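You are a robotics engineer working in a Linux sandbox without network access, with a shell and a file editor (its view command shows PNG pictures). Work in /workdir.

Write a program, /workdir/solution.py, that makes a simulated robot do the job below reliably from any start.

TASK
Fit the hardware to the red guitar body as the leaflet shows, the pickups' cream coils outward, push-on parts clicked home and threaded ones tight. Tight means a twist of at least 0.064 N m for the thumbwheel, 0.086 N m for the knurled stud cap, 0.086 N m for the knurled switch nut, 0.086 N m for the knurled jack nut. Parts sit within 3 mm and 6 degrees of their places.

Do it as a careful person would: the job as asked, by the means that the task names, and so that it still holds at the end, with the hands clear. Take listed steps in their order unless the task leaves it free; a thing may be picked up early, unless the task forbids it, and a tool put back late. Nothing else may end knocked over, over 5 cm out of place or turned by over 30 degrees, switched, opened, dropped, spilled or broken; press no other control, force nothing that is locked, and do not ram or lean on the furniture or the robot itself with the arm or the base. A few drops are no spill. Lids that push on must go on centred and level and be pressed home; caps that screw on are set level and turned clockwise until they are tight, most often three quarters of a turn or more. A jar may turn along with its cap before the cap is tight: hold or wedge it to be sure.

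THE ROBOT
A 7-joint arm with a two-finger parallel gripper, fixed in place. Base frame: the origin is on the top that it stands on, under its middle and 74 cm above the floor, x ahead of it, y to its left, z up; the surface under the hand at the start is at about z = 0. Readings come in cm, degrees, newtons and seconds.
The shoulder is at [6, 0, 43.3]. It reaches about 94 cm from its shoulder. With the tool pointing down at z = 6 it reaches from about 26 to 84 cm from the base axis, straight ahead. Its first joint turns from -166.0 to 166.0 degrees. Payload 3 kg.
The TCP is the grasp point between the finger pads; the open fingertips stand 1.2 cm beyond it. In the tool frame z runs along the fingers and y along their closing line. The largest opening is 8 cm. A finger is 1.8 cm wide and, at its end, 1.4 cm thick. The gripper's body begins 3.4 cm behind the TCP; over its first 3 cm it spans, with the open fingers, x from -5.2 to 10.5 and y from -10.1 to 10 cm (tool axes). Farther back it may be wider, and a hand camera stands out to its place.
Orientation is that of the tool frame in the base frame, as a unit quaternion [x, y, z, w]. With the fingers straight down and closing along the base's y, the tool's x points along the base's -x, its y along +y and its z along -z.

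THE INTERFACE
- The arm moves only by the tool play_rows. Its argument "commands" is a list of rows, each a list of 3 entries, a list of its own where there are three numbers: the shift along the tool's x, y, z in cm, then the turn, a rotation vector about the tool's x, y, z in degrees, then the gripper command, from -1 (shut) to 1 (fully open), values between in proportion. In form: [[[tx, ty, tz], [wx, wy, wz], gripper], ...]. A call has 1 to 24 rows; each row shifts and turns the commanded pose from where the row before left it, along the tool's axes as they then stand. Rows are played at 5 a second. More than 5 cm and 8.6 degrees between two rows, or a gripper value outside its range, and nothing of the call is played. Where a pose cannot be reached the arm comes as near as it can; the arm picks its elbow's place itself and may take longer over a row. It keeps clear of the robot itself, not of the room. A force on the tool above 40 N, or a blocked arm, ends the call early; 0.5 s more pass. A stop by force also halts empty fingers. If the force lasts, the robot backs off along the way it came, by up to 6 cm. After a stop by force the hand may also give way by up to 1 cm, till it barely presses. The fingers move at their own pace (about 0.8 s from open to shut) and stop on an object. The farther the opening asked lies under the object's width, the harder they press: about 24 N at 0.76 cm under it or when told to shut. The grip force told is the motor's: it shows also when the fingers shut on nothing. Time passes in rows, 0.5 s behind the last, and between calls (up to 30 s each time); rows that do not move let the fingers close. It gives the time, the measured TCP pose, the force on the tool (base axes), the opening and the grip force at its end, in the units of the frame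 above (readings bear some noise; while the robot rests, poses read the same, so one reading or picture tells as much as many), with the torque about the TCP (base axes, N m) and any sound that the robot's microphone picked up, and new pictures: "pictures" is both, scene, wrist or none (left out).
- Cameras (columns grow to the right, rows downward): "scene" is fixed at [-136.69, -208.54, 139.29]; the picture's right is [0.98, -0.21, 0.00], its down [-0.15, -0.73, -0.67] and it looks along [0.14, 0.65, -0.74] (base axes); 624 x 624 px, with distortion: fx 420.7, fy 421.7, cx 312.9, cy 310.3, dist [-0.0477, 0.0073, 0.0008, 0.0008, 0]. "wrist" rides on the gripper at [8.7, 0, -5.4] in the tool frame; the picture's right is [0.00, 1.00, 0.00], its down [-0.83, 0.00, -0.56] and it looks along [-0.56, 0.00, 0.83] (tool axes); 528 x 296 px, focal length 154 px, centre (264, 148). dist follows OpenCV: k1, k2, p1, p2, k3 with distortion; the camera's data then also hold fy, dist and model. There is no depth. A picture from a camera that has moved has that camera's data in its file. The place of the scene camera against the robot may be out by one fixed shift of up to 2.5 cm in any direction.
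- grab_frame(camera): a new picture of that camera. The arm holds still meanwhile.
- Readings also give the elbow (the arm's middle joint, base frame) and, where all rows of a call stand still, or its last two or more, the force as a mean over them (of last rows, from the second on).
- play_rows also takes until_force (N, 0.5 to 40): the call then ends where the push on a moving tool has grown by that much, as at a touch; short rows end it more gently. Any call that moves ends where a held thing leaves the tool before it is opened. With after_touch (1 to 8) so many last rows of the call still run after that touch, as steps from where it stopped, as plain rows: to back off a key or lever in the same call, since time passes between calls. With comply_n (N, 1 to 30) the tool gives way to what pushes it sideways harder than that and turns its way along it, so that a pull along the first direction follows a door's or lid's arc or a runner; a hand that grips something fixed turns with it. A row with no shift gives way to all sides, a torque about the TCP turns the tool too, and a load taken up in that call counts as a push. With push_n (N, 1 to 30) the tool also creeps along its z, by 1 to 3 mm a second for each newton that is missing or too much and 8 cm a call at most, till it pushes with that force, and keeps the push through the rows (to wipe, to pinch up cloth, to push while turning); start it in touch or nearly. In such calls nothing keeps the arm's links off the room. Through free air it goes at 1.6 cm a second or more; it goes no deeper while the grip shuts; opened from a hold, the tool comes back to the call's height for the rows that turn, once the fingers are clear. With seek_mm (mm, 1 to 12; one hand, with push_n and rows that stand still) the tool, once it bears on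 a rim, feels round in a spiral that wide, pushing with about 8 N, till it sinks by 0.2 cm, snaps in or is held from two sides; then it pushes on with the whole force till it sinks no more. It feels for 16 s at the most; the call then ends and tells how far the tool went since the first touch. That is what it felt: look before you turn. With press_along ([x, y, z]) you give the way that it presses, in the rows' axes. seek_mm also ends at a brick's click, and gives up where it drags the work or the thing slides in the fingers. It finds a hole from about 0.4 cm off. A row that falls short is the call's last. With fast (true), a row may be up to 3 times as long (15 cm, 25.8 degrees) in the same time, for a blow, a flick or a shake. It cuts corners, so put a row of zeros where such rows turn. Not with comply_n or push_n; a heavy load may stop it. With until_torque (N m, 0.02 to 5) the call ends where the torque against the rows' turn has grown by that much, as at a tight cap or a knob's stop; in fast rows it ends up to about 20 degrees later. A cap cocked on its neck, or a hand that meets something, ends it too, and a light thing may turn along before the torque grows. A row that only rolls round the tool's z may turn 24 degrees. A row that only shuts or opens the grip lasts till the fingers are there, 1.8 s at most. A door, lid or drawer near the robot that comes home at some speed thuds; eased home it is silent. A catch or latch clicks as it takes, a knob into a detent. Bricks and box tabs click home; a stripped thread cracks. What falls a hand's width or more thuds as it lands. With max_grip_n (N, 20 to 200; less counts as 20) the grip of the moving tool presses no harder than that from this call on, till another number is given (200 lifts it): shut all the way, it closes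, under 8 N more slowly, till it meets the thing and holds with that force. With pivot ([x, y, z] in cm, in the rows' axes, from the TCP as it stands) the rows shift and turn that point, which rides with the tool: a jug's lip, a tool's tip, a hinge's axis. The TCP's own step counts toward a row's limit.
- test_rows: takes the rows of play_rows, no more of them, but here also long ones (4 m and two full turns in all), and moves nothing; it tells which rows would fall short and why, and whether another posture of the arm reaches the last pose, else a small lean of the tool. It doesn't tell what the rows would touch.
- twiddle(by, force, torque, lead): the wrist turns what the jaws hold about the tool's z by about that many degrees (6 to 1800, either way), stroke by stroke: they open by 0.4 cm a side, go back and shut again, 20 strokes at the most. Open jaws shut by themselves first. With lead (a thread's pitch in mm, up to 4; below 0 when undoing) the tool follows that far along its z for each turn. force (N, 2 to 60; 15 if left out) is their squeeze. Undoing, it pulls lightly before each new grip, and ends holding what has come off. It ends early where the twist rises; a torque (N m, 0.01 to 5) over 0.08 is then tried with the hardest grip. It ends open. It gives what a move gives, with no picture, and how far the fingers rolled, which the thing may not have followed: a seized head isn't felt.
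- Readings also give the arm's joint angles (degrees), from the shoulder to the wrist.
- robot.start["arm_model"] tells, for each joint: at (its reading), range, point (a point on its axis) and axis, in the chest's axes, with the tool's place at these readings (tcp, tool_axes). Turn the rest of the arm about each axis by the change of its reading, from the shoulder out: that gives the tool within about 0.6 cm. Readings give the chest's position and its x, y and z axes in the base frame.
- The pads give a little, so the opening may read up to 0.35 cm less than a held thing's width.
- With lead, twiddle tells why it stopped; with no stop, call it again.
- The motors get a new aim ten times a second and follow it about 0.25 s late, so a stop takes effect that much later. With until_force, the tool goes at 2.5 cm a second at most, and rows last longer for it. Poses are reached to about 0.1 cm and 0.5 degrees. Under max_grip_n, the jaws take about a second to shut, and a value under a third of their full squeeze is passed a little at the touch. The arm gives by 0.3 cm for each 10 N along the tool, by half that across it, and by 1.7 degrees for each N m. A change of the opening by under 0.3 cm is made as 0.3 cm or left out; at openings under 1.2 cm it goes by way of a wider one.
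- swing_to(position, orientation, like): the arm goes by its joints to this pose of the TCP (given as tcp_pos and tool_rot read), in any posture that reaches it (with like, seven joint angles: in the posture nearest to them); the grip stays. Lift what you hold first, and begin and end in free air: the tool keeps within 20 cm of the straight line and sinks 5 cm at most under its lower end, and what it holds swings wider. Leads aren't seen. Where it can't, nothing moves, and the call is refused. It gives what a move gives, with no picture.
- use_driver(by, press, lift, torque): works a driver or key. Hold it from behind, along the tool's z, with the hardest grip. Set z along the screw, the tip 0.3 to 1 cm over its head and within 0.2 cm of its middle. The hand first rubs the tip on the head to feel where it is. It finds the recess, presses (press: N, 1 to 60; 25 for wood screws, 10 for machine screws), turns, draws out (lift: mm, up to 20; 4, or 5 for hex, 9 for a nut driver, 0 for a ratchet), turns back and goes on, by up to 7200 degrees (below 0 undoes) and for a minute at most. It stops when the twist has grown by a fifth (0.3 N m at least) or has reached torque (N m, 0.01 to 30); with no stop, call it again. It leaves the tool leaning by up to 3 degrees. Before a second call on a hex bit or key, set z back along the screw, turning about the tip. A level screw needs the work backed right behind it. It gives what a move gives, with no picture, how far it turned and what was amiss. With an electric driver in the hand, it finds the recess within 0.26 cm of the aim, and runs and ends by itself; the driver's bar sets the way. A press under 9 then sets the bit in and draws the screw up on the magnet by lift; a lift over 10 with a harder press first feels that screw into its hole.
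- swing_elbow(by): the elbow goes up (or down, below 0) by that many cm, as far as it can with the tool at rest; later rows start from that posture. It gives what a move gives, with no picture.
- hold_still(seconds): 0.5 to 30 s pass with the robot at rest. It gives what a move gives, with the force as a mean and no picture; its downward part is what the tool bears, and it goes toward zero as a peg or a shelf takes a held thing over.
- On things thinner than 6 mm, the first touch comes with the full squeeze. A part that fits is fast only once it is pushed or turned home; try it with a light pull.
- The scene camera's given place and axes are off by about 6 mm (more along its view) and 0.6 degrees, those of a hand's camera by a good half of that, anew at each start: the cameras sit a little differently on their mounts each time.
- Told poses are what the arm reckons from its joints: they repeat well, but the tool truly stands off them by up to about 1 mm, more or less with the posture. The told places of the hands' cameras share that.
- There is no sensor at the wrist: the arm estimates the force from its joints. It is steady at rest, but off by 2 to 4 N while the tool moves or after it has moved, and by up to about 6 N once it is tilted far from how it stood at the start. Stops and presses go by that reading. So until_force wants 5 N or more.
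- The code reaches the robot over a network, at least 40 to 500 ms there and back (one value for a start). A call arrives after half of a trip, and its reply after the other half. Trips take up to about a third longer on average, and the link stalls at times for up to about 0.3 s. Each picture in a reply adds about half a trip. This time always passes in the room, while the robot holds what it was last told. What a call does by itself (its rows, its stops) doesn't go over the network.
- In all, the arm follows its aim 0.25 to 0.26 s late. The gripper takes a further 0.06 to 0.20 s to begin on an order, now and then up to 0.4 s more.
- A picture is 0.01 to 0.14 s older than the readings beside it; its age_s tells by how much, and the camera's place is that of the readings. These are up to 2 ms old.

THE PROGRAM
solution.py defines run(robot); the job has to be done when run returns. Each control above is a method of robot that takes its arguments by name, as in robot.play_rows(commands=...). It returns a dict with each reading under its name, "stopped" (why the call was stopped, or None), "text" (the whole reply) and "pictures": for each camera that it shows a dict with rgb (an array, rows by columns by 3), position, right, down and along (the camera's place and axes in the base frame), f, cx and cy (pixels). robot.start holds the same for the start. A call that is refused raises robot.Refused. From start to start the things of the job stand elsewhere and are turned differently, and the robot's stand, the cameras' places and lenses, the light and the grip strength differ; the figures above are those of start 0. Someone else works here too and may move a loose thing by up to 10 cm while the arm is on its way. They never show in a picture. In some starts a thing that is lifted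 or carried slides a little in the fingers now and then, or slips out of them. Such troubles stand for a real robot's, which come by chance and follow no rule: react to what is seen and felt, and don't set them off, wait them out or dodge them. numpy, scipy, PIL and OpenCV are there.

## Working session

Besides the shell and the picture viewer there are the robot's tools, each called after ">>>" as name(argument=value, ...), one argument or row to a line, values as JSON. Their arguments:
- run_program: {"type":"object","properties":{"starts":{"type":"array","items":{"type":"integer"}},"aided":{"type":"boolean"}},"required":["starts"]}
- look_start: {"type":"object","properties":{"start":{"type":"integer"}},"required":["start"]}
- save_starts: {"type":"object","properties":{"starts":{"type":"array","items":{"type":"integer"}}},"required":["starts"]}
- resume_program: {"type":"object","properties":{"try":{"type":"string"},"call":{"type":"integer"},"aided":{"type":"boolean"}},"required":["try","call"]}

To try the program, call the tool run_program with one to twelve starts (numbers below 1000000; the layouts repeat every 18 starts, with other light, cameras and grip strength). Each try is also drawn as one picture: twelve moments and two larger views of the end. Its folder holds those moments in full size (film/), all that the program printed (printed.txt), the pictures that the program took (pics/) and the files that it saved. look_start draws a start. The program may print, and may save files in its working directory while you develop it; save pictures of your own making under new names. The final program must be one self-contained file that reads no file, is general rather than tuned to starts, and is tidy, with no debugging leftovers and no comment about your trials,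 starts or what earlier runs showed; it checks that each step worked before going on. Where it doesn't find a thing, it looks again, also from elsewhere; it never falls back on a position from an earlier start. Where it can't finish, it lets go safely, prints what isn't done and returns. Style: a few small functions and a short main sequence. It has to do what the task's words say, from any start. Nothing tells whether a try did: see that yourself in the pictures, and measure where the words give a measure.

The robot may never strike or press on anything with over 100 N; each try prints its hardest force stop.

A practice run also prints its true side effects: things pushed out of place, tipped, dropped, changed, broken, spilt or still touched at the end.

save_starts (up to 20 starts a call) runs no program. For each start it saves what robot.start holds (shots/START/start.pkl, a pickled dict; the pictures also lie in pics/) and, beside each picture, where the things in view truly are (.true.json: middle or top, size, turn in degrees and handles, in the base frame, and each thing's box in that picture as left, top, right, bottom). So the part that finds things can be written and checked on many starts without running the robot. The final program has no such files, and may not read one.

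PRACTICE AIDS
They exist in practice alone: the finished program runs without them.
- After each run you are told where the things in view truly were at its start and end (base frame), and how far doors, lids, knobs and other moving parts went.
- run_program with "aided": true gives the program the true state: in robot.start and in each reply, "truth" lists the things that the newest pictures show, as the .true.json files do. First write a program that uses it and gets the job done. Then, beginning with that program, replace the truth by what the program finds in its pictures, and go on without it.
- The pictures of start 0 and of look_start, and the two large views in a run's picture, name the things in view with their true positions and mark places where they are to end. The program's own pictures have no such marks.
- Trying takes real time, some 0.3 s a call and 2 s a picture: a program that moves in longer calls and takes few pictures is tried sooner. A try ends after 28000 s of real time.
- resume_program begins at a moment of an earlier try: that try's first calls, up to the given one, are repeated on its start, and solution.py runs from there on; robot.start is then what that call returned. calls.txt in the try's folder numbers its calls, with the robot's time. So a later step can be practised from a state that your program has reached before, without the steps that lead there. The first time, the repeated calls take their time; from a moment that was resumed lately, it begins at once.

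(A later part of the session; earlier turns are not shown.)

>>> run_program(
  starts=[69,70,71,72,73,74,75,76,77,78,79,80],
  aided=true,
)

```text
start 69: the program ran to its end; ended at 3101 s after 1704 calls; force stops 0; side effects: none; picture: runs/047_start69/film.png
truly, at the start (base frame, cm): guitar body middle [32.7, 9.7, 3.2], turned -87.0 degrees; pickup middle [22.4, -27.5, 1.2], turned -79.0 degrees; tailpiece middle [22.8, 40.2, 0.7], turned 121.0 degrees; saddle bridge middle [7.8, 39.4, 0.7], turned -89.0 degrees; control plate middle [43.5, 45.5, 1.8], turned -90.0 degrees; pickup ring middle [38.6, -27.3, 2.1], turned -11.0 degrees; pickup ring middle [44.4, -28.5, 2.1], turned -11.0 degrees; knurled stud cap middle [57.1, 49.8, 0.6], turned 73.0 degrees; knurled switch nut middle [33.7, -22.3, 2.0], turned -101.0 degrees; parts board middle [39.0, -27.4, 1.1], turned -101.0 degrees; leaflet middle [61.8, 17.9, 13.3], turned -89.0 degrees
truly, at the end (base frame, cm): guitar body middle [32.6, 9.9, 3.2], turned -93.0 degrees; pickup middle [32.1, 1.3, 4.1], turned -93.0 degrees; pickup middle [32.7, 11.4, 4.1], turned 86.0 degrees; tailpiece middle [33.2, 20.4, 5.3], turned 176.0 degrees; saddle bridge middle [32.9, 15.9, 5.8], turned -3.0 degrees; control plate middle [22.4, 19.2, 4.3], turned -85.0 degrees; jack plate middle [40.1, 26.2, 4.3], turned -94.0 degrees; pickup ring middle [32.1, 1.3, 4.6], turned 86.0 degrees; pickup ring middle [32.7, 11.5, 4.6], turned 86.0 degrees; knurled stud cap middle [37.3, 20.2, 6.0], turned -139.0 degrees; thumbwheel middle [29.3, 16.1, 4.9], turned -17.0 degrees; knurled stud cap middle [29.1, 20.7, 6.0], turned -70.0 degrees; volume knob middle [23.9, 14.9, 5.1], turned -6.0 degrees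; tone knob middle [21.9, 25.3, 5.3], turned -112.0 degrees; volume knob middle [22.2, 21.3, 5.3], turned -20.0 degrees; tone knob middle [22.5, 17.3, 5.3], turned 168.0 degrees
At the tailpiece: the tailpiece slipped out of the fingers.
At the pickup: the pickup slipped out of the fingers.
At the black knob: the black knob slipped out of the fingers.
At the black knob: the black knob is not where it was.
At the black knob: the black knob is not where it was.
At the black knob: the black knob is not where it was.
At the black knob: the black knob is not where it was.
At the black knob: the black knob is not where it was.
Not fitted: black knob.

start 70: the program ran to its end; ended at 1630 s after 853 calls; force stops 0; side effects: none; picture: runs/047_start70/film.png
truly, at the start (base frame, cm): guitar body middle [31.0, -9.0, 3.2], turned -90.0 degrees; pickup middle [15.7, -37.4, 1.2], turned -97.0 degrees; pickup middle [24.7, -61.7, 1.2], turned -9.0 degrees; control plate middle [44.5, 24.2, 1.8], turned -94.0 degrees; switch disc middle [38.7, 28.2, 1.8], turned -94.0 degrees; jack plate middle [38.1, 20.2, 1.8], turned -94.0 degrees; pickup ring middle [41.9, -42.5, 2.1], turned 13.0 degrees; pickup ring middle [47.6, -41.2, 2.1], turned 13.0 degrees; parts board middle [39.0, 24.6, 1.1], turned -94.0 degrees; leaflet middle [60.3, -1.5, 13.3], turned -88.0 degrees
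truly, at the end (base frame, cm): guitar body middle [31.0, -8.9, 3.2], turned -90.0 degrees; pickup middle [15.7, -37.4, 1.2], turned -97.0 degrees; pickup middle [24.7, -61.7, 1.2], turned -9.0 degrees; tailpiece middle [31.0, 1.6, 5.3], turned 0.0 degrees; saddle bridge middle [6.7, 34.4, 0.7], turned 128.0 degrees; control plate middle [44.5, 24.2, 1.8], turned -94.0 degrees; switch disc middle [38.7, 28.2, 1.8], turned -94.0 degrees; jack plate middle [38.1, 20.2, 1.8], turned -94.0 degrees; pickup ring middle [41.9, -42.5, 2.1], turned 13.0 degrees; pickup ring middle [47.6, -41.2, 2.1], turned 13.0 degrees; thumbwheel middle [34.7, -3.0, 4.9], turned 112.0 degrees; knurled stud cap middle [35.1, 1.6, 6.0], turned 178.0 degrees; thumbwheel middle [27.3, -3.0, 4.9], turned 72.0 degrees; knurled stud cap middle [12.4, 18.6, 0.6], turned -16.0 degrees; volume knob middle [4.3, -19.6, 0.7], turned -72.0 degrees; tone knob middle [10.7, -30.7, 0.7], turned 30.0 degrees
At the stud cap: the stud cap is not where it was.
At the stud cap: the stud cap is not in sight.
At the stud cap: the stud cap is not where it was.
At the stud cap: the stud cap is not where it was.
At the stud cap: the stud cap is not in sight.
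At the stud cap: the stud cap is not in sight.
At the stud cap: the stud cap is not in sight.
Not fitted: stud cap, bridge, pickup, pickup, pickup ring, pickup ring, switch disc, switch nut, switch tip, jack plate, jack nut, control plate, cream knob, black knob, cream knob, black knob.

start 71: the program ran to its end; ended at 2553 s after 1094 calls; force stops 2, the hardest at 40 N; side effects: none; picture: runs/047_start71/film.png
truly, at the start (base frame, cm): guitar body middle [29.6, 21.2, 3.2], turned -93.0 degrees; pickup middle [16.8, -6.6, 1.2], turned -96.0 degrees; pickup middle [23.2, -14.6, 1.2], turned -105.0 degrees; tailpiece middle [20.9, 68.6, 0.7], turned -41.0 degrees; control plate middle [45.5, 59.7, 1.8], turned -84.0 degrees; switch disc middle [39.2, 62.6, 1.8], turned -84.0 degrees; jack plate middle [40.0, 54.6, 1.8], turned -84.0 degrees; pickup ring middle [38.5, -13.9, 2.1], turned -3.0 degrees; pickup ring middle [44.4, -14.2, 2.1], turned -3.0 degrees; tone knob middle [32.9, -27.4, 0.7], turned 166.0 degrees; knurled switch nut middle [32.9, -9.6, 2.0], turned -93.0 degrees; switch tip middle [36.6, -29.8, 0.5], turned -56.0 degrees; knurled jack nut middle [34.6, 53.6, 2.0], turned -84.0 degrees; leaflet middle [60.6, 17.0, 13.3], turned -92.0 degrees; parts board middle [38.9, -13.9, 1.1], turned -93.0 degrees
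truly, at the end (base frame, cm): guitar body middle [29.6, 21.0, 3.2], turned -93.0 degrees; pickup middle [29.2, 12.4, 4.1], turned -93.0 degrees; pickup middle [29.6, 22.7, 4.1], turned 88.0 degrees; tailpiece middle [30.0, 31.6, 5.3], turned -3.0 degrees; saddle bridge middle [29.9, 27.0, 5.8], turned -3.0 degrees; control plate middle [19.2, 30.3, 4.3], turned 95.0 degrees; jack plate middle [37.0, 37.5, 4.3], turned -93.0 degrees; pickup ring middle [29.2, 12.4, 4.6], turned 88.0 degrees; pickup ring middle [29.7, 22.6, 4.6], turned 88.0 degrees; thumbwheel middle [26.2, 27.2, 4.9], turned -27.0 degrees; knurled stud cap middle [26.0, 31.8, 6.0], turned 122.0 degrees; knurled stud cap middle [34.2, 31.4, 6.0], turned -149.0 degrees; volume knob middle [19.8, 24.3, 5.3], turned -173.0 degrees; tone knob middle [18.6, 36.2, 5.3], turned -76.0 degrees; volume knob middle [19.0, 32.3, 5.3], turned -162.0 degrees; tone knob middle [19.4, 28.3, 5.3], turned 3.0 degrees
All the hardware is fitted.

start 72: the program ran to its end; ended at 2243 s after 1193 calls; force stops 0; side effects: none; picture: runs/047_start72/film.png
truly, at the start (base frame, cm): guitar body middle [32.0, 33.2, 3.2], turned -95.0 degrees; pickup middle [29.5, -12.9, 1.2], turned -145.0 degrees; saddle bridge middle [16.4, 66.8, 0.7], turned 35.0 degrees; control plate middle [48.4, 67.4, 1.8], turned -83.0 degrees; switch disc middle [42.0, 70.1, 1.8], turned -83.0 degrees; jack plate middle [43.0, 62.2, 1.8], turned -83.0 degrees; pickup ring middle [49.9, -1.0, 2.1], turned 6.0 degrees; pickup ring middle [55.7, -0.3, 2.1], turned 6.0 degrees; thumbwheel middle [36.4, 71.0, 1.9], turned -83.0 degrees; thumbwheel middle [37.0, 66.0, 1.9], turned -83.0 degrees; knurled switch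 nut middle [43.7, 2.4, 2.0], turned -84.0 degrees; switch tip middle [43.1, 0.3, 1.3], turned -149.0 degrees; knurled jack nut middle [37.6, 61.1, 2.0], turned -83.0 degrees; leaflet middle [61.4, 31.0, 13.3], turned -90.0 degrees
truly, at the end (base frame, cm): guitar body middle [31.9, 33.1, 3.2], turned -94.0 degrees; pickup middle [31.3, 24.5, 4.1], turned -94.0 degrees; pickup middle [32.1, 34.8, 4.1], turned 86.0 degrees; tailpiece middle [32.7, 43.7, 5.3], turned -5.0 degrees; saddle bridge middle [32.4, 39.1, 5.8], turned -4.0 degrees; control plate middle [48.3, 67.4, 1.8], turned -83.0 degrees; switch disc middle [42.0, 70.1, 1.8], turned -83.0 degrees; jack plate middle [42.9, 62.2, 1.8], turned -83.0 degrees; pickup ring middle [32.0, 34.7, 4.6], turned 85.0 degrees; thumbwheel middle [28.7, 39.4, 4.9], turned -88.0 degrees; knurled stud cap middle [28.6, 44.0, 6.0], turned -171.0 degrees; knurled stud cap middle [36.8, 43.4, 6.0], turned -84.0 degrees; volume knob middle [22.9, 8.5, 0.7], turned -77.0 degrees; tone knob middle [19.8, 2.5, 0.7], turned -55.0 degrees; tone knob middle [11.5, -15.9, 0.7], turned 137.0 degrees; knurled switch nut middle [43.7, 2.4, 2.0], turned -84.0 degrees
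At the pickup ring: the pickup ring slipped out of the fingers.
At the pickup ring: the pickup ring slipped out of the fingers.
At the pickup ring: the pickup ring is out of reach.
At the pickup ring: the pickup ring is out of reach.
At the pickup ring: the pickup ring is out of reach.
At the pickup ring: the pickup ring is out of reach.
At the pickup ring: the pickup ring is out of reach.
At the pickup ring: the pickup ring is out of reach.
Not fitted: pickup ring, switch disc, switch nut, switch tip, jack plate, jack nut, control plate, cream knob, black knob, cream knob, black knob.

start 73: the program ran to its end; ended at 2263 s after 1159 calls; force stops 5, the hardest at 40 N; side effects: none; picture: runs/047_start73/film.png
truly, at the start (base frame, cm): guitar body middle [30.1, 12.7, 3.2], turned -91.0 degrees; pickup middle [17.7, -16.1, 1.2], turned 57.0 degrees; pickup middle [18.8, -27.7, 1.2], turned -92.0 degrees; tailpiece middle [20.7, 49.7, 0.7], turned 53.0 degrees; control plate middle [49.2, 48.5, 1.8], turned -76.0 degrees; switch disc middle [42.6, 50.5, 1.8], turned -76.0 degrees; jack plate middle [44.4, 42.7, 1.8], turned -76.0 degrees; pickup ring middle [47.7, -20.9, 2.1], turned -21.0 degrees; pickup ring middle [53.2, -23.1, 2.1], turned -21.0 degrees; thumbwheel middle [36.9, 50.7, 1.9], turned -76.0 degrees; knurled stud cap middle [30.3, 58.1, 0.6], turned 155.0 degrees; thumbwheel middle [38.0, 45.8, 1.9], turned -76.0 degrees; knurled switch nut middle [43.7, -15.1, 2.0], turned -111.0 degrees; knurled jack nut middle [39.2, 41.0, 2.0], turned -76.0 degrees; parts board middle [43.9, 47.2, 1.1], turned -76.0 degrees; leaflet middle [61.2, 12.7, 13.3], turned -91.0 degrees
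truly, at the end (base frame, cm): guitar body middle [30.1, 12.6, 3.2], turned -91.0 degrees; pickup middle [30.0, 4.0, 4.1], turned -91.0 degrees; pickup middle [30.1, 14.3, 4.1], turned 89.0 degrees; tailpiece middle [30.3, 23.2, 5.3], turned 179.0 degrees; saddle bridge middle [30.2, 18.6, 5.8], turned 179.0 degrees; control plate middle [19.5, 21.6, 4.3], turned -83.0 degrees; jack plate middle [37.1, 29.2, 4.3], turned -92.0 degrees; pickup ring middle [30.0, 4.0, 4.6], turned 89.0 degrees; pickup ring middle [30.2, 14.2, 4.6], turned 89.0 degrees; knurled stud cap middle [34.4, 23.1, 6.0], turned 170.0 degrees; thumbwheel middle [26.6, 18.6, 4.9], turned 12.0 degrees; knurled stud cap middle [26.2, 23.3, 6.0], turned 40.0 degrees; volume knob middle [20.2, 15.6, 5.3], turned 147.0 degrees; tone knob middle [19.8, 19.6, 5.3], turned 137.0 degrees; volume knob middle [19.3, 23.6, 5.3], turned -14.0 degrees; tone knob middle [18.8, 27.5, 5.3], turned -45.0 degrees
At the switch tip: the switch tip slipped out of the fingers.
All the hardware is fitted.

start 74: the program ran to its end; ended at 2982 s after 1395 calls; force stops 2, the hardest at 40 N; side effects: none; picture: runs/047_start74/film.png
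truly, at the start (base frame, cm): guitar body middle [30.7, 10.5, 3.2], turned -90.0 degrees; pickup middle [36.0, -40.4, 1.2], turned 64.0 degrees; pickup middle [53.9, -18.3, 1.2], turned 176.0 degrees; tailpiece middle [36.8, 60.8, 0.7], turned 21.0 degrees; saddle bridge middle [6.4, 33.3, 0.7], turned 23.0 degrees; control plate middle [39.2, 45.0, 1.8], turned -90.0 degrees; switch disc middle [33.2, 48.5, 1.8], turned -90.0 degrees; jack plate middle [33.2, 40.5, 1.8], turned -90.0 degrees; pickup ring middle [37.6, -23.5, 2.1], turned 0.0 degrees; pickup ring middle [43.5, -23.5, 2.1], turned 0.0 degrees; thumbwheel middle [27.7, 50.0, 1.9], turned -90.0 degrees; knurled stud cap middle [13.9, 50.5, 0.6], turned -68.0 degrees; thumbwheel middle [27.7, 45.0, 1.9], turned -90.0 degrees; tone knob middle [26.4, -16.8, 0.7], turned -176.0 degrees; knurled switch nut middle [31.8, -19.5, 2.0], turned -90.0 degrees; parts board middle [33.7, 45.0, 1.1], turned -90.0 degrees
truly, at the end (base frame, cm): guitar body middle [30.8, 10.4, 3.2], turned -90.0 degrees; pickup middle [30.9, 12.1, 4.1], turned 91.0 degrees; pickup middle [30.9, 1.9, 4.1], turned -90.0 degrees; tailpiece middle [30.8, 21.0, 5.3], turned 180.0 degrees; saddle bridge middle [30.8, 16.4, 5.8], turned 0.0 degrees; control plate middle [20.0, 19.1, 4.3], turned -82.0 degrees; jack plate middle [37.3, 27.2, 4.3], turned -91.0 degrees; pickup ring middle [30.9, 1.8, 4.6], turned 90.0 degrees; pickup ring middle [30.8, 12.0, 4.6], turned 91.0 degrees; knurled stud cap middle [26.7, 21.0, 6.0], turned 90.0 degrees; thumbwheel middle [27.1, 16.4, 4.9], turned -14.0 degrees; volume knob middle [20.9, 13.2, 5.3], turned -28.0 degrees; tone knob middle [19.1, 25.1, 5.3], turned -161.0 degrees; volume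 knob middle [19.7, 21.1, 5.3], turned 152.0 degrees; tone knob middle [20.3, 17.2, 5.3], turned -119.0 degrees; knurled jack nut middle [37.4, 27.3, 4.7], turned -117.0 degrees
At the stud cap: the stud cap slipped out of the fingers.
At the pickup: the pickup slipped out of the fingers.
All the hardware is fitted.

start 75: the program ran to its end; ended at 2157 s after 1108 calls; force stops 1, the hardest at 40 N; side effects: none; picture: runs/047_start75/film.png
truly, at the start (base frame, cm): guitar body middle [29.8, -0.1, 3.2], turned -93.0 degrees; pickup middle [-1.7, -28.6, 1.2], turned 41.0 degrees; pickup middle [23.5, -36.2, 1.2], turned 91.0 degrees; control plate middle [50.5, 37.0, 1.8], turned -91.0 degrees; switch disc middle [44.6, 40.7, 1.8], turned -91.0 degrees; jack plate middle [44.4, 32.7, 1.8], turned -91.0 degrees; pickup ring middle [37.6, -33.5, 2.1], turned 0.0 degrees; pickup ring middle [43.5, -33.5, 2.1], turned 0.0 degrees; thumbwheel middle [39.1, 42.3, 1.9], turned -91.0 degrees; thumbwheel middle [39.0, 37.3, 1.9], turned -91.0 degrees; knurled jack nut middle [38.9, 32.3, 2.0], turned -91.0 degrees; leaflet middle [59.3, -9.5, 13.3], turned -88.0 degrees; parts board middle [45.0, 37.2, 1.1], turned -91.0 degrees
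truly, at the end (base frame, cm): guitar body middle [28.4, 3.1, 3.2], turned -115.0 degrees; pickup middle [24.7, -4.6, 4.1], turned -115.0 degrees; pickup middle [29.2, 4.5, 4.1], turned 65.0 degrees; tailpiece middle [33.0, 12.7, 5.3], turned 155.0 degrees; saddle bridge middle [31.0, 8.5, 5.8], turned -26.0 degrees; control plate middle [22.5, 15.7, 4.3], turned 73.0 degrees; jack plate middle [41.6, 15.4, 4.3], turned 154.0 degrees; pickup ring middle [24.8, -4.7, 4.6], turned 65.0 degrees; pickup ring middle [29.1, 4.6, 4.6], turned 65.0 degrees; knurled stud cap middle [29.3, 14.4, 6.0], turned -46.0 degrees; knurled stud cap middle [36.7, 10.9, 6.0], turned -57.0 degrees; volume knob middle [20.7, 10.0, 5.3], turned -84.0 degrees; tone knob middle [24.3, 21.4, 5.3], turned -36.0 degrees; volume knob middle [23.1, 17.6, 5.3], turned -106.0 degrees; tone knob middle [21.9, 13.8, 5.3], turned 31.0 degrees; knurled jack nut middle [41.6, 15.4, 4.7], turned -163.0 degrees
All the hardware is fitted.

start 76: the program ran to its end; ended at 2288 s after 1189 calls; force stops 0; side effects: none; picture: runs/047_start76/film.png
truly, at the start (base frame, cm): guitar body middle [30.1, 7.3, 3.2], turned -85.0 degrees; pickup middle [6.6, -36.0, 1.2], turned -71.0 degrees; pickup middle [31.8, -47.6, 1.2], turned -179.0 degrees; tailpiece middle [-2.1, 31.3, 0.7], turned 165.0 degrees; saddle bridge middle [1.9, 50.4, 0.7], turned 134.0 degrees; control plate middle [47.2, 40.3, 1.8], turned -103.0 degrees; switch disc middle [42.1, 45.1, 1.8], turned -103.0 degrees; jack plate middle [40.3, 37.3, 1.8], turned -103.0 degrees; pickup ring middle [38.0, -32.1, 2.1], turned 19.0 degrees; pickup ring middle [43.6, -30.1, 2.1], turned 19.0 degrees; knurled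 stud cap middle [19.4, 37.1, 0.6], turned -131.0 degrees; knurled stud cap middle [17.8, 32.9, 0.6], turned 24.0 degrees; volume knob middle [20.3, -31.0, 0.7], turned -24.0 degrees; tone knob middle [19.8, -18.4, 0.7], turned -94.0 degrees; volume knob middle [12.6, -24.0, 0.7], turned -25.0 degrees; tone knob middle [18.0, -24.0, 0.7], turned 87.0 degrees
truly, at the end (base frame, cm): guitar body middle [30.0, 8.7, 3.2], turned -98.0 degrees; pickup middle [28.9, 0.2, 4.1], turned -98.0 degrees; pickup middle [30.3, 10.3, 4.1], turned 82.0 degrees; tailpiece middle [31.6, 19.1, 5.3], turned -8.0 degrees; saddle bridge middle [30.9, 14.6, 5.8], turned 172.0 degrees; control plate middle [20.6, 18.9, 4.3], turned 90.0 degrees; switch disc middle [37.8, -7.7, 4.3], turned 97.0 degrees; jack plate middle [39.0, 24.3, 4.3], turned -99.0 degrees; pickup ring middle [28.8, 0.1, 4.6], turned 82.0 degrees; pickup ring middle [30.3, 10.2, 4.6], turned 82.0 degrees; knurled stud cap middle [35.6, 18.5, 6.0], turned -140.0 degrees; thumbwheel middle [27.2, 15.1, 4.9], turned -37.0 degrees; knurled stud cap middle [27.5, 19.7, 6.0], turned -31.0 degrees; volume knob middle [20.6, 20.9, 5.3], turned -48.0 degrees; tone knob middle [20.6, 16.9, 5.3], turned 31.0 degrees; volume knob middle [20.6, 12.9, 5.3], turned 88.0 degrees
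At the switch tip: the switch tip does not go onto its seat.
All the hardware is fitted.

start 77: the program ran to its end; ended at 2475 s after 1212 calls; force stops 2, the hardest at 40 N; side effects: none; picture: runs/047_start77/film.png
truly, at the start (base frame, cm): guitar body middle [30.1, 2.3, 3.2], turned -87.0 degrees; pickup middle [57.6, -35.3, 1.2], turned 57.0 degrees; pickup middle [22.7, -35.4, 1.2], turned 136.0 degrees; control plate middle [45.7, 40.0, 1.8], turned -91.0 degrees; switch disc middle [39.7, 43.6, 1.8], turned -91.0 degrees; jack plate middle [39.6, 35.6, 1.8], turned -91.0 degrees; pickup ring middle [37.8, -33.3, 2.1], turned 1.0 degrees; pickup ring middle [43.7, -33.2, 2.1], turned 1.0 degrees; thumbwheel middle [34.2, 45.2, 1.9], turned -91.0 degrees; thumbwheel middle [34.2, 40.2, 1.9], turned -91.0 degrees; knurled switch nut middle [31.9, -29.4, 2.0], turned -89.0 degrees; knurled jack nut middle [34.1, 35.2, 2.0], turned -91.0 degrees; leaflet middle [59.7, -5.8, 13.3], turned -90.0 degrees
truly, at the end (base frame, cm): guitar body middle [28.9, 4.3, 3.2], turned -112.0 degrees; pickup middle [25.7, -3.6, 4.1], turned -112.0 degrees; pickup middle [29.6, 5.8, 4.1], turned 68.0 degrees; tailpiece middle [32.9, 14.0, 5.3], turned -22.0 degrees; saddle bridge middle [31.2, 9.8, 5.8], turned 158.0 degrees; control plate middle [22.2, 16.4, 4.3], turned -104.0 degrees; jack plate middle [41.4, 17.3, 4.3], turned -112.0 degrees; pickup ring middle [25.7, -3.7, 4.6], turned 68.0 degrees; pickup ring middle [29.6, 5.7, 4.6], turned 68.0 degrees; knurled stud cap middle [29.1, 15.6, 6.0], turned 174.0 degrees; thumbwheel middle [27.8, 11.2, 4.9], turned -37.0 degrees; knurled stud cap middle [36.7, 12.5, 6.0], turned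 -102.0 degrees; volume knob middle [20.8, 10.6, 5.3], turned 130.0 degrees; tone knob middle [23.7, 22.3, 5.3], turned -103.0 degrees; volume knob middle [22.7, 18.4, 5.3], turned -127.0 degrees; tone knob middle [21.8, 14.5, 5.3], turned 49.0 degrees
At the black knob: the robot refused a move (it found no way there; nothing moved).
All the hardware is fitted.

start 78: the program ran to its end; ended at 2635 s after 1285 calls; force stops 0; side effects: none; picture: runs/047_start78/film.png
truly, at the start (base frame, cm): guitar body middle [32.3, -8.4, 3.2], turned -91.0 degrees; pickup middle [20.8, -36.4, 1.2], turned -92.0 degrees; pickup middle [22.3, -48.1, 1.2], turned -111.0 degrees; control plate middle [52.1, 25.6, 1.8], turned -90.0 degrees; switch disc middle [46.1, 29.1, 1.8], turned -90.0 degrees; jack plate middle [46.1, 21.1, 1.8], turned -90.0 degrees; pickup ring middle [43.4, -45.2, 2.1], turned 5.0 degrees; pickup ring middle [49.2, -44.7, 2.1], turned 5.0 degrees; thumbwheel middle [40.6, 30.6, 1.9], turned -90.0 degrees; thumbwheel middle [40.6, 25.6, 1.9], turned -90.0 degrees; knurled jack nut middle [40.6, 20.6, 2.0], turned -90.0 degrees; parts board middle [46.6, 25.6, 1.1], turned -90.0 degrees
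truly, at the end (base frame, cm): guitar body middle [30.5, -11.1, 3.2], turned -115.0 degrees; pickup middle [27.0, -19.0, 4.1], turned -115.0 degrees; pickup middle [31.1, -9.7, 4.1], turned 65.0 degrees; tailpiece middle [34.8, -1.5, 5.3], turned -25.0 degrees; saddle bridge middle [33.0, -5.7, 5.8], turned -25.0 degrees; control plate middle [24.3, 1.3, 4.3], turned -107.0 degrees; jack plate middle [43.4, 1.4, 4.3], turned 155.0 degrees; pickup ring middle [26.9, -19.0, 4.6], turned 65.0 degrees; pickup ring middle [31.2, -9.7, 4.6], turned -115.0 degrees; knurled stud cap middle [38.6, -3.2, 6.0], turned 4.0 degrees; thumbwheel middle [29.6, -4.2, 4.9], turned 80.0 degrees; knurled stud cap middle [31.2, 0.2, 6.0], turned 49.0 degrees; volume knob middle [22.6, -4.4, 5.3], turned -144.0 degrees; tone knob middle [26.0, 7.1, 5.3], turned 72.0 degrees; volume knob middle [24.9, 3.3, 5.3], turned -110.0 degrees; tone knob middle [23.7, -0.6, 5.3], turned -70.0 degrees
At the switch tip: the switch tip slipped out of the fingers.
All the hardware is fitted.

start 79: the program ran to its end; ended at 2340 s after 1174 calls; force stops 0; side effects: none; picture: runs/047_start79/film.png
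truly, at the start (base frame, cm): guitar body middle [37.7, -7.5, 3.2], turned -135.0 degrees; pickup middle [7.2, -46.9, 1.2], turned -155.0 degrees; pickup middle [-1.0, -24.0, 1.2], turned -127.0 degrees; tailpiece middle [49.9, 26.0, 0.7], turned 128.0 degrees; saddle bridge middle [63.5, 27.3, 0.7], turned -22.0 degrees; control plate middle [76.1, 1.4, 1.8], turned -157.0 degrees; switch disc middle [77.0, 8.3, 1.8], turned -157.0 degrees; jack plate middle [69.7, 5.2, 1.8], turned -157.0 degrees; pickup ring middle [24.5, -45.2, 2.1], turned -40.0 degrees; pickup ring middle [29.0, -49.0, 2.1], turned -40.0 degrees; knurled stud cap middle [66.0, 19.7, 0.6], turned 123.0 degrees; knurled stud cap middle [40.3, 28.2, 0.6], turned 109.0 degrees; volume knob middle [4.3, -16.5, 0.7], turned -172.0 degrees; tone knob middle [-9.8, -22.4, 0.7], turned -145.0 degrees; volume knob middle [6.3, -30.9, 0.7], turned -84.0 degrees; tone knob middle [1.7, -40.7, 0.7], turned -176.0 degrees
truly, at the end (base frame, cm): guitar body middle [37.6, -7.5, 3.2], turned -135.0 degrees; pickup middle [38.7, -6.5, 4.1], turned 45.0 degrees; pickup middle [31.6, -13.7, 4.1], turned -134.0 degrees; tailpiece middle [45.1, 0.0, 5.3], turned 135.0 degrees; saddle bridge middle [41.8, -3.3, 5.8], turned 135.0 degrees; control plate middle [36.1, 6.3, 4.3], turned 54.0 degrees; switch disc middle [34.1, -25.3, 4.3], turned 158.0 degrees; jack plate middle [54.1, -0.3, 4.3], turned -135.0 degrees; pickup ring middle [31.5, -13.7, 4.6], turned 46.0 degrees; pickup ring middle [38.7, -6.4, 4.6], turned 46.0 degrees; knurled stud cap middle [47.9, -2.9, 6.0], turned 78.0 degrees; knurled stud cap middle [42.1, 2.8, 6.0], turned 107.0 degrees; volume knob middle [32.5, 1.5, 5.3], turned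 -67.0 degrees; tone knob middle [34.9, 4.7, 5.3], turned -70.0 degrees; volume knob middle [37.3, 7.9, 5.3], turned 142.0 degrees; tone knob middle [39.7, 11.1, 5.3], turned 81.0 degrees
At the cream knob: the fingers closed on 0.0 cm instead of 2.4 cm.
All the hardware is fitted.

start 80: the program ran to its end; ended at 2471 s after 1268 calls; force stops 0; side effects: none; picture: runs/047_start80/film.png
truly, at the start (base frame, cm): guitar body middle [30.2, -15.2, 3.2], turned -137.0 degrees; pickup middle [5.8, -33.2, 1.2], turned -45.0 degrees; pickup middle [-5.0, -47.8, 1.2], turned -153.0 degrees; tailpiece middle [45.5, 15.0, 0.7], turned 83.0 degrees; saddle bridge middle [62.1, 24.1, 0.7], turned -73.0 degrees; control plate middle [62.9, 1.4, 1.8], turned -135.0 degrees; switch disc middle [61.2, 8.1, 1.8], turned -135.0 degrees; jack plate middle [55.5, 2.5, 1.8], turned -135.0 degrees; pickup ring middle [11.0, -45.2, 2.1], turned -47.0 degrees; pickup ring middle [15.0, -49.5, 2.1], turned -47.0 degrees; thumbwheel middle [58.3, 13.1, 1.9], turned -135.0 degrees; knurled stud cap middle [44.1, 22.6, 0.6], turned -19.0 degrees; thumbwheel middle [54.8, 9.5, 1.9], turned -135.0 degrees; knurled stud cap middle [71.1, -0.2, 0.6], turned -136.0 degrees; volume knob middle [-0.2, -16.3, 0.7], turned -158.0 degrees; tone knob middle [-6.3, -21.6, 0.7], turned -74.0 degrees
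truly, at the end (base frame, cm): guitar body middle [30.1, -15.1, 3.2], turned -137.0 degrees; pickup middle [23.8, -21.0, 4.1], turned -137.0 degrees; pickup middle [31.3, -14.0, 4.1], turned 43.0 degrees; tailpiece middle [37.9, -7.9, 5.3], turned -47.0 degrees; saddle bridge middle [34.5, -11.1, 5.8], turned 133.0 degrees; control plate middle [29.2, -1.2, 4.3], turned 51.0 degrees; switch disc middle [26.0, -32.7, 4.3], turned 148.0 degrees; jack plate middle [46.9, -8.6, 4.3], turned -138.0 degrees; pickup ring middle [23.8, -21.0, 4.6], turned 43.0 degrees; pickup ring middle [31.3, -14.1, 4.6], turned 42.0 degrees; knurled stud cap middle [35.1, -4.9, 6.0], turned -172.0 degrees; thumbwheel middle [32.0, -8.4, 4.9], turned 84.0 degrees; knurled stud cap middle [40.7, -10.9, 6.0], turned 163.0 degrees; volume knob middle [25.4, -5.9, 5.3], turned -41.0 degrees; tone knob middle [27.9, -2.8, 5.3], turned -24.0 degrees; volume knob middle [30.5, 0.3, 5.3], turned -59.0 degrees
At the cream knob: the cream knob slipped out of the fingers.
All the hardware is fitted.
```

```bash
cd /workdir/runs; cat ../dev/f.sh; grep -v "^  \." 047_start69/dbg.txt | awk '/==== step 19/{p=1} p' | cut -c1-190 | head -90
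```

```text
#!/bin/bash
sed 's/ spread \[[^]]*\]//; s/stops so far.*//; s/stopped in row/row/; s/the force on the tool changed.*/F/; s/the twist at the wrist rose.*for/TORQ/; s/play_rows/rows/; s/fingers rolled/rolled/; s/ tilt 0$//' | cut -c1-${1:-190}
==== step 19 black knob call 1236 real 3386
again black knob 1 1.43 support 0.58 moved [-0.02  0.02  0.  ]  | off [-0.09  0.02] foot 0.00 yaw 0.0 tilt 0
plan black knob 7.1 True [  1.21 -32.38   1.9 ] [-0. -0. -1.] 3.5
again black knob 1 1.35 support 0.58 moved [ 0.01 -0.03  0.  ]  | off [-0.08 -0.01] foot 0.00 yaw 0.0 tilt 0
held 1 [-0.07  0.02  0.  ] [-0.  0. -0.] support 0.49 | off [-0.14 -0.04] foot 0.00 yaw 0.0 tilt 0
TROUBLE the black knob slipped out of the fingers
==== step 19 black knob call 1256 real 3409
body [-0.  0.] -0.01 [-0.03  0.01 -0.06] support 0.81
seated black knob [ 0.05  0.03 -0.17] -0.0 support 0.23 like 0.02 | off [-1.17 -1.59] foot 0.20 yaw 0.0 tilt 180

found black knob SIDE [50.28 18.65  0.  ] 0.22 WRONG 26.6
survey [-0.1  -0.19 -0.06  0.12 -0.03  0.23] 19 1 body [32.53  9.97] -93.2 boards [array([ 38.85, -27.39]), array([37.84, 45.46])]
reroute
again black knob 5 0.76 support 0.2 moved [-0.15 -0.04  0.  ] SIDE | off [26.24  3.71] foot -4.40 yaw 3.5 tilt 180
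aslant 0.68 support 0.34 [50.13 18.39  1.2 ] [-0.02 -0.01  1.  ] | off [26.21  3.47] foot -3.20 yaw 1.3 tilt 180
TROUBLE the black knob is not where it was
==== step 19 black knob call 1350 real 3494
body [0.02 0.02] 0.01 [-0.    0.02 -0.13] support 0.83
seated black knob [-0.01  0.03 -0.09] -0.0 support 0.23 like 0.02 | off [-1.19 -1.58] foot 0.20 yaw 0.0 tilt 180

found black knob SIDE [50.48 17.05  0.  ] 0.18 WRONG 26.7
survey [-0.1  -0.19 -0.06  0.12 -0.03  0.23] 19 1 body [32.53  9.96] -93.2 boards [array([ 38.85, -27.38]), array([37.85, 45.47])]
again black knob 5 0.66 support 0.19 moved [-0.44  0.15  0.  ] SIDE | off [26.14  2.29] foot -4.40 yaw 177.1 tilt 180
aslant 0.45 support 0.26 [49.66 17.31  1.23] [ 0.08 -0.02  1.  ] | off [25.85  2.4 ] foot -3.17 yaw 176.9 tilt 180
TROUBLE the black knob is not where it was
==== step 19 black knob call 1439 real 3568
body [ 0.03 -0.  ] 0.02 [-0.02  0.01 -0.08] support 0.82
seated black knob [-0.05  0.1   0.31] 0.0 support 0.21 like -0.0 | off [-1.17 -1.6 ] foot 0.20 yaw 0.0 tilt 180

found black knob SIDE [39.89 23.92  4.2 ] 0.09 WRONG 17.9
survey [-0.1  -0.19 -0.06  0.12 -0.03  0.23] 21 1 body [32.55  9.97] -93.2 boards [array([ 38.87, -27.39]), array([37.9 , 45.48])]
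again black knob 5 0.42 support 0.13 moved [-0.05 -0.04  0.  ] INVERTED | off [15.94  8.98] foot -0.20 yaw 0.0 tilt 180
aslant 0.17 support 0.12 [39.87 23.8   5.24] [0.01 0.04 1.  ] | off [15.98  8.93] foot 0.84 yaw 0.0 tilt 180
TROUBLE the black knob is not where it was
==== step 19 black knob call 1521 real 3639
body [ 0.01 -0.02] -0.02 [-0.02  0.01 -0.04] support 0.83
seated black knob [-0.02  0.04 -0.11] 0.0 support 0.23 like 0.02 | off [-1.17 -1.61] foot 0.20 yaw 0.0 tilt 180

found black knob SIDE [39.85 23.94  4.2 ] 0.08 WRONG 17.8
survey [-0.1  -0.19 -0.06  0.12 -0.03  0.23] 23 1 body [32.52  9.98] -93.2 boards [array([ 38.85, -27.38]), array([37.84, 45.49])]
again black knob 5 0.41 support 0.12 moved [-0.12 -0.11  0.  ] SIDE | off [15.82  8.93] foot -0.20 yaw 80.8 tilt 180
aslant 0.17 support 0.13 [39.71 23.9   5.35] [0.02 0.01 1.  ] | off [15.83  9.01] foot 0.95 yaw 80.4 tilt 180
TROUBLE the black knob is not where it was
==== step 19 black knob call 1608 real 3715
body [ 0.06 -0.  ] 0.0 [-0.02  0.01 -0.11] support 0.78
seated black knob [ 0.02  0.01 -0.04] 0.0 support 0.23 like 0.01 | off [-1.15 -1.59] foot 0.20 yaw 0.0 tilt 180

found black knob INVERTED [25.23 -6.21  0.  ] 0.35 WRONG 21.1
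survey [-0.1  -0.19 -0.06  0.12 -0.03  0.23] 21 1 body [32.54  9.95] -93.3 boards [array([ 38.83, -27.41]), array([37.91, 45.46])]
again black knob 5 0.73 support 0.12 moved [-0.2  -0.61  0.  ] INVERTED 
aslant 0.73 support 0.12 [25.16 -6.79  0.14] [-0.1  -0.05  0.99] 
TROUBLE the black knob is not where it was
end
real 3795 cpu 268
```

```bash
cd /workdir/runs; grep -v "^  \." 047_start70/dbg.txt | awk '/==== step 4/{p=1} p' | grep -v "^found \(control\|pickup\|bridge\|switch\|jack\|cream\|black\)" | cut -c1-190 | head -70; grep "found stud cap" 047_start70/dbg.txt
```

```text
==== step 4 stud cap call 468 real 1459
TROUBLE the stud cap is not in sight
==== step 4 stud cap call 468 real 1459
body [-0.   -0.02] 0.01 [ 0.02  0.09 -0.03] support 0.83
seated stud cap [ 0.1   0.16 -0.49] -0.0 support 0.35 like 0.42 | off [-8.05  0.04] foot 0.00 yaw 0.0 tilt 0

found stud cap  [22.2 17.   0. ] 0.61  
survey [ 0.27 -0.05 -0.62 -0.02 -0.17  0.02] 20 16 body [31.03 -8.84] -90.0 boards [array([ 42.25, -42.39]), array([38.97, 24.64])]
again stud cap 5 0.25 support 0.19 moved [-8.4  1.5  0. ] INVERTED | off [ 1.4 -0.1] foot 0.00 yaw 0.0 tilt 0
aslant 0.26 support 0.2 [13.88 18.45  0.02] [-0.04  0.05  1.  ] | off [ 1.45 -0.12] foot 0.02 yaw 0.0 tilt 0
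TROUBLE the stud cap is not where it was
==== step 4 stud cap call 556 real 1603
body [ 0.13 -0.05] 0.01 [ 0.02  0.1  -0.15] support 0.82
seated stud cap [ 0.1   0.16 -0.49] -0.0 support 0.33 like 0.34 | off [-8.04  0.02] foot 0.00 yaw 0.0 tilt 0

found stud cap  [22.2 17.   0. ] 0.31  
survey [ 0.27 -0.05 -0.62 -0.02 -0.17  0.02] 23 16 body [31.   -8.86] -90.1 boards [array([38.97, 24.59]), array([ 42.17, -42.4 ])]
again stud cap 5 0.37 support 0.07 moved [0.11 0.02 0.  ]  | off [ 9.91 -1.58] foot 0.00 yaw 0.0 tilt 0
aslant 0.37 support 0.07 [22.33 17.02 -0.08] [-0.01  0.    1.  ] | off [ 9.92 -1.57] foot -0.08 yaw 0.0 tilt 0
TROUBLE the stud cap is not where it was
==== step 4 stud cap call 649 real 1776
body [ 0.15 -0.01] -0.0 [ 0.02  0.09 -0.08] support 0.84
seated stud cap [ 0.11  0.14 -0.46] 0.0 support 0.32 like 0.41 | off [-8.03  0.05] foot 0.00 yaw 0.0 tilt 0

survey [ 0.27 -0.05 -0.62 -0.02 -0.17  0.02] 21 15 body [31.01 -8.86] -90.1 boards [array([38.96, 24.61]), array([ 42.19, -42.37])]
TROUBLE the stud cap is not in sight
==== step 4 stud cap call 714 real 1885
body [ 0.14 -0.03] -0.0 [ 0.03  0.1  -0.1 ] support 0.82
seated stud cap [ 0.1   0.14 -0.44] -0.0 support 0.3 like 0.38 | off [-8.04  0.03] foot 0.00 yaw 0.0 tilt 0

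survey [ 0.27 -0.05 -0.62 -0.02 -0.17  0.02] 22 15 body [31.02 -8.85] -90.0 boards [array([38.96, 24.62]), array([ 42.21, -42.39])]
TROUBLE the stud cap is not in sight
==== step 4 stud cap call 781 real 2004
body [ 0.15 -0.04] 0.04 [ 0.03  0.09 -0.13] support 0.84
seated stud cap [ 0.1   0.13 -0.42] -0.0 support 0.31 like 0.38 | off [-8.03  0.02] foot 0.00 yaw 0.0 tilt 0

survey [ 0.27 -0.05 -0.62 -0.02 -0.17  0.02] 23 15 body [31.   -8.84] -90.0 boards [array([38.95, 24.61]), array([ 42.19, -42.4 ])]
TROUBLE the stud cap is not in sight
end
real 2150 cpu 285
found stud cap  [22.2 16.8  0. ] 0.73  
found stud cap  [20.8 22.2  0. ] 0.73  
found stud cap  [22.2 17.   0. ] 0.66  
found stud cap  [22.2 17.   0. ] 0.61  
found stud cap  [22.2 17.   0. ] 0.31  
```

```bash
cd /workdir/runs; grep -v "^  \." 047_start72/dbg.txt | awk '/==== step 8/{p=1} p' | grep -v "^found \(control\|pickup  \|bridge\|switch\|jack\|cream\|black\)" | cut -c1-190 | head -70
```

```text
==== step 8 pickup ring call 470 real 1562
again pickup ring 1 1.55 support 0.63 moved [0.09 0.11 0.  ]  | off [ 0.02 -0.05] foot 0.00 yaw 0.0 tilt 0
plan pickup ring 7.5 True [56.13 -4.3   3.2 ] [ 0.  0. -1.] 2.0
again pickup ring 1 1.46 support 0.57 moved [-0.04 -0.02  0.  ]  | off [-0.02 -0.07] foot 0.00 yaw 0.0 tilt 0
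held 1 [0.09 0.04 0.  ] [ 0.   0.  -0.1] support 0.55 | off [-0.08 -0.07] foot 0.02 yaw 0.2 tilt 0
TROUBLE the pickup ring slipped out of the fingers
==== step 8 pickup ring call 487 real 1586
body [-0.   -0.01] 0.0 [-0.07 -0.02 -0.01] support 0.78
seated pickup ring [-0.07  0.11  0.05] 0.1 support 0.39 like -0.13 

found pickup ring  [55.41  0.12  1.7 ] 0.57  
found pickup ring  [49.81 -1.08  1.7 ] 0.62  
survey [-0.14  0.2   0.06 -0.08 -0.33  0.42] 16 12 body [31.86 33.14] -94.4 boards [array([50.14, -0.97]), array([42.84, 66.57])]
again pickup ring 5 1.57 support 0.61 moved [0.16 0.06 0.  ]  | off [-0.03 -0.02] foot 0.00 yaw 0.4 tilt 0
aslant 1.6 support 0.63 [55.57  0.18  1.7 ] [-0.02 -0.01  1.  ] | off [-0.03 -0.03] foot 0.00 yaw 0.5 tilt 0
reroute
again pickup ring 5 1.52 support 0.56 moved [0.03 0.09 0.  ]  | off [-0.06  0.01] foot 0.00 yaw 0.1 tilt 0
aslant 1.54 support 0.58 [49.83 -0.99  1.71] [-0.01 -0.    1.  ] | off [-0.07  0.  ] foot 0.01 yaw 0.1 tilt 0
again pickup ring 1 1.55 support 0.62 moved [-0.01 -0.    0.  ]  | off [-0.07  0.01] foot 0.00 yaw 0.4 tilt 0
plan pickup ring 7.7 True [50.27 -4.94  3.2 ] [ 0.  0. -1.] 2.0
again pickup ring 1 1.54 support 0.66 moved [-0.02 -0.02  0.  ]  | off [-0.09 -0.01] foot 0.00 yaw -0.2 tilt 0
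held 1 [ 0.03 -0.03  0.  ] [-0.    0.    0.54] support 0.46 | off [-0.03  0.02] foot -0.01 yaw -0.9 tilt 0
TROUBLE the pickup ring slipped out of the fingers
==== step 8 pickup ring call 613 real 1774
body [0.04 0.06] 0.01 [-0.05 -0.01 -0.01] support 0.75
seated pickup ring [-0.13  0.09 -0.03] -0.3 support 0.39 like -0.12 

found pickup ring  [55.4   0.12  1.7 ] 0.59  
found pickup ring  [45.4  -0.48  1.7 ] 0.60  
survey [-0.14  0.2   0.06 -0.08 -0.33  0.42] 16 10 body [31.83 33.14] -94.3 boards [array([50.13, -0.97]), array([42.81, 66.55])]
again pickup ring 5 1.61 support 0.62 moved [0.17 0.06 0.  ]  | off [-0.03 -0.02] foot 0.00 yaw 0.5 tilt 0
aslant 1.62 support 0.63 [55.57  0.17  1.69] [-0.02 -0.01  1.  ] | off [-0.03 -0.03] foot -0.01 yaw 0.5 tilt 0
again pickup ring 5 1.03 support 0.27 moved [ 0.09 -0.03  0.  ]  | off [-0.   -0.01] foot 0.90 yaw -1.9 tilt 11
aslant 1.55 support 0.61 [45.41 -0.49  1.73] [ 0.14 -0.12  0.98] | off [-0.05 -0.03] foot 0.93 yaw -0.5 tilt 11
again pickup ring 1 1.64 support 0.7 moved [ 0.01 -0.01 -0.  ]  | off [-0.03 -0.04] foot 0.93 yaw -0.6 tilt 11
plan pickup ring 7.7 True [45.99 -4.61  2.66] [-0.14  0.12 -0.98] 2.0
again pickup ring 1 1.57 support 0.68 moved [-0.04 -0.02  0.  ]  | off [-0.07 -0.06] foot 0.94 yaw -0.6 tilt 11
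held 1 [ 0.02 -0.02  0.  ] [-0.12 -0.13  0.95] support 0.36 | off [-0.04  0.06] foot 0.93 yaw -0.8 tilt 11
held 3 [ 0.01 -0.01  0.04] [-0.   -1.34 -0.43] support 0.55 | off [ 0.01 -0.06] foot 0.16 yaw -0.8 tilt 1
body [0.05 0.07] 0.0 [-0.09 -0.01  0.05] support 0.8
touch pickup ring True True [ 0.02 -0.01  0.32]
sought [-0.01 -0.28  0.08]
click touch [-0.01  0.02  0.17]
click 20.0 1 [0.04 0.01 0.02]
body [ 0.02 -0.03] 0.01 [-0.07 -0.02 -0.05] support 0.76
seated pickup ring [0.1  0.04 0.11] -0.1 support 0.63 like 0.5 | off [ 0.02 -0.  ] foot 0.00 yaw 0.6 tilt 0
check
==== step 9 pickup ring call 753 real 2005
TROUBLE the pickup ring is out of reach
==== step 9 pickup ring call 753 real 2006
body [0.   0.01] 0.01 [-0.07 -0.01 -0.03] support 0.69
seated pickup ring [-0.13  0.01  0.02] -0.2 support 0.34 like -0.14 | off [ -0.76 -10.19] foot 0.00 yaw 0.6 tilt 0

found pickup ring  [55.4   0.13  1.7 ] 0.60  
survey [-0.14  0.2   0.06 -0.08 -0.33  0.42] 16 11 body [31.83 33.14] -94.3 boards [array([50.12, -0.96]), array([42.76, 66.57])]
again pickup ring 5 1.6 support 0.63 moved [0.17 0.05 0.  ]  | off [-0.02 -0.02] foot 0.00 yaw 0.4 tilt 0
aslant 1.61 support 0.65 [55.58  0.18  1.71] [-0.01 -0.    1.  ] | off [-0.03 -0.02] foot 0.01 yaw 0.4 tilt 0
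TROUBLE the pickup ring is out of reach
==== step 9 pickup ring call 841 real 2134
body [0.05 0.04] 0.0 [-0.04  0.04 -0.07] support 0.69
seated pickup ring [-0.01  0.12  0.2 ] 0.1 support 0.35 like -0.13 | off [ -0.78 -10.18] foot 0.00 yaw 0.6 tilt 0

found pickup ring  [55.4   0.13  1.7 ] 0.58  
survey [-0.14  0.2   0.06 -0.08 -0.33  0.42] 16 11 body [31.84 33.14] -94.3 boards [array([50.13, -0.95]), array([42.79, 66.55])]
again pickup ring 5 1.57 support 0.6 moved [0.16 0.04 0.  ]  | off [-0.03 -0.03] foot 0.00 yaw 0.4 tilt 0
aslant 1.58 support 0.61 [55.57  0.17  1.7 ] [-0.01 -0.    1.  ] | off [-0.04 -0.03] foot 0.00 yaw 0.4 tilt 0
TROUBLE the pickup ring is out of reach
==== step 9 pickup ring call 929 real 2265
body [0.03 0.05] 0.01 [-0.05  0.02 -0.08] support 0.68
seated pickup ring [-0.09 -0.01  0.08] 0.1 support 0.31 like -0.14 | off [ -0.79 -10.17] foot 0.00 yaw 0.6 tilt 0
```

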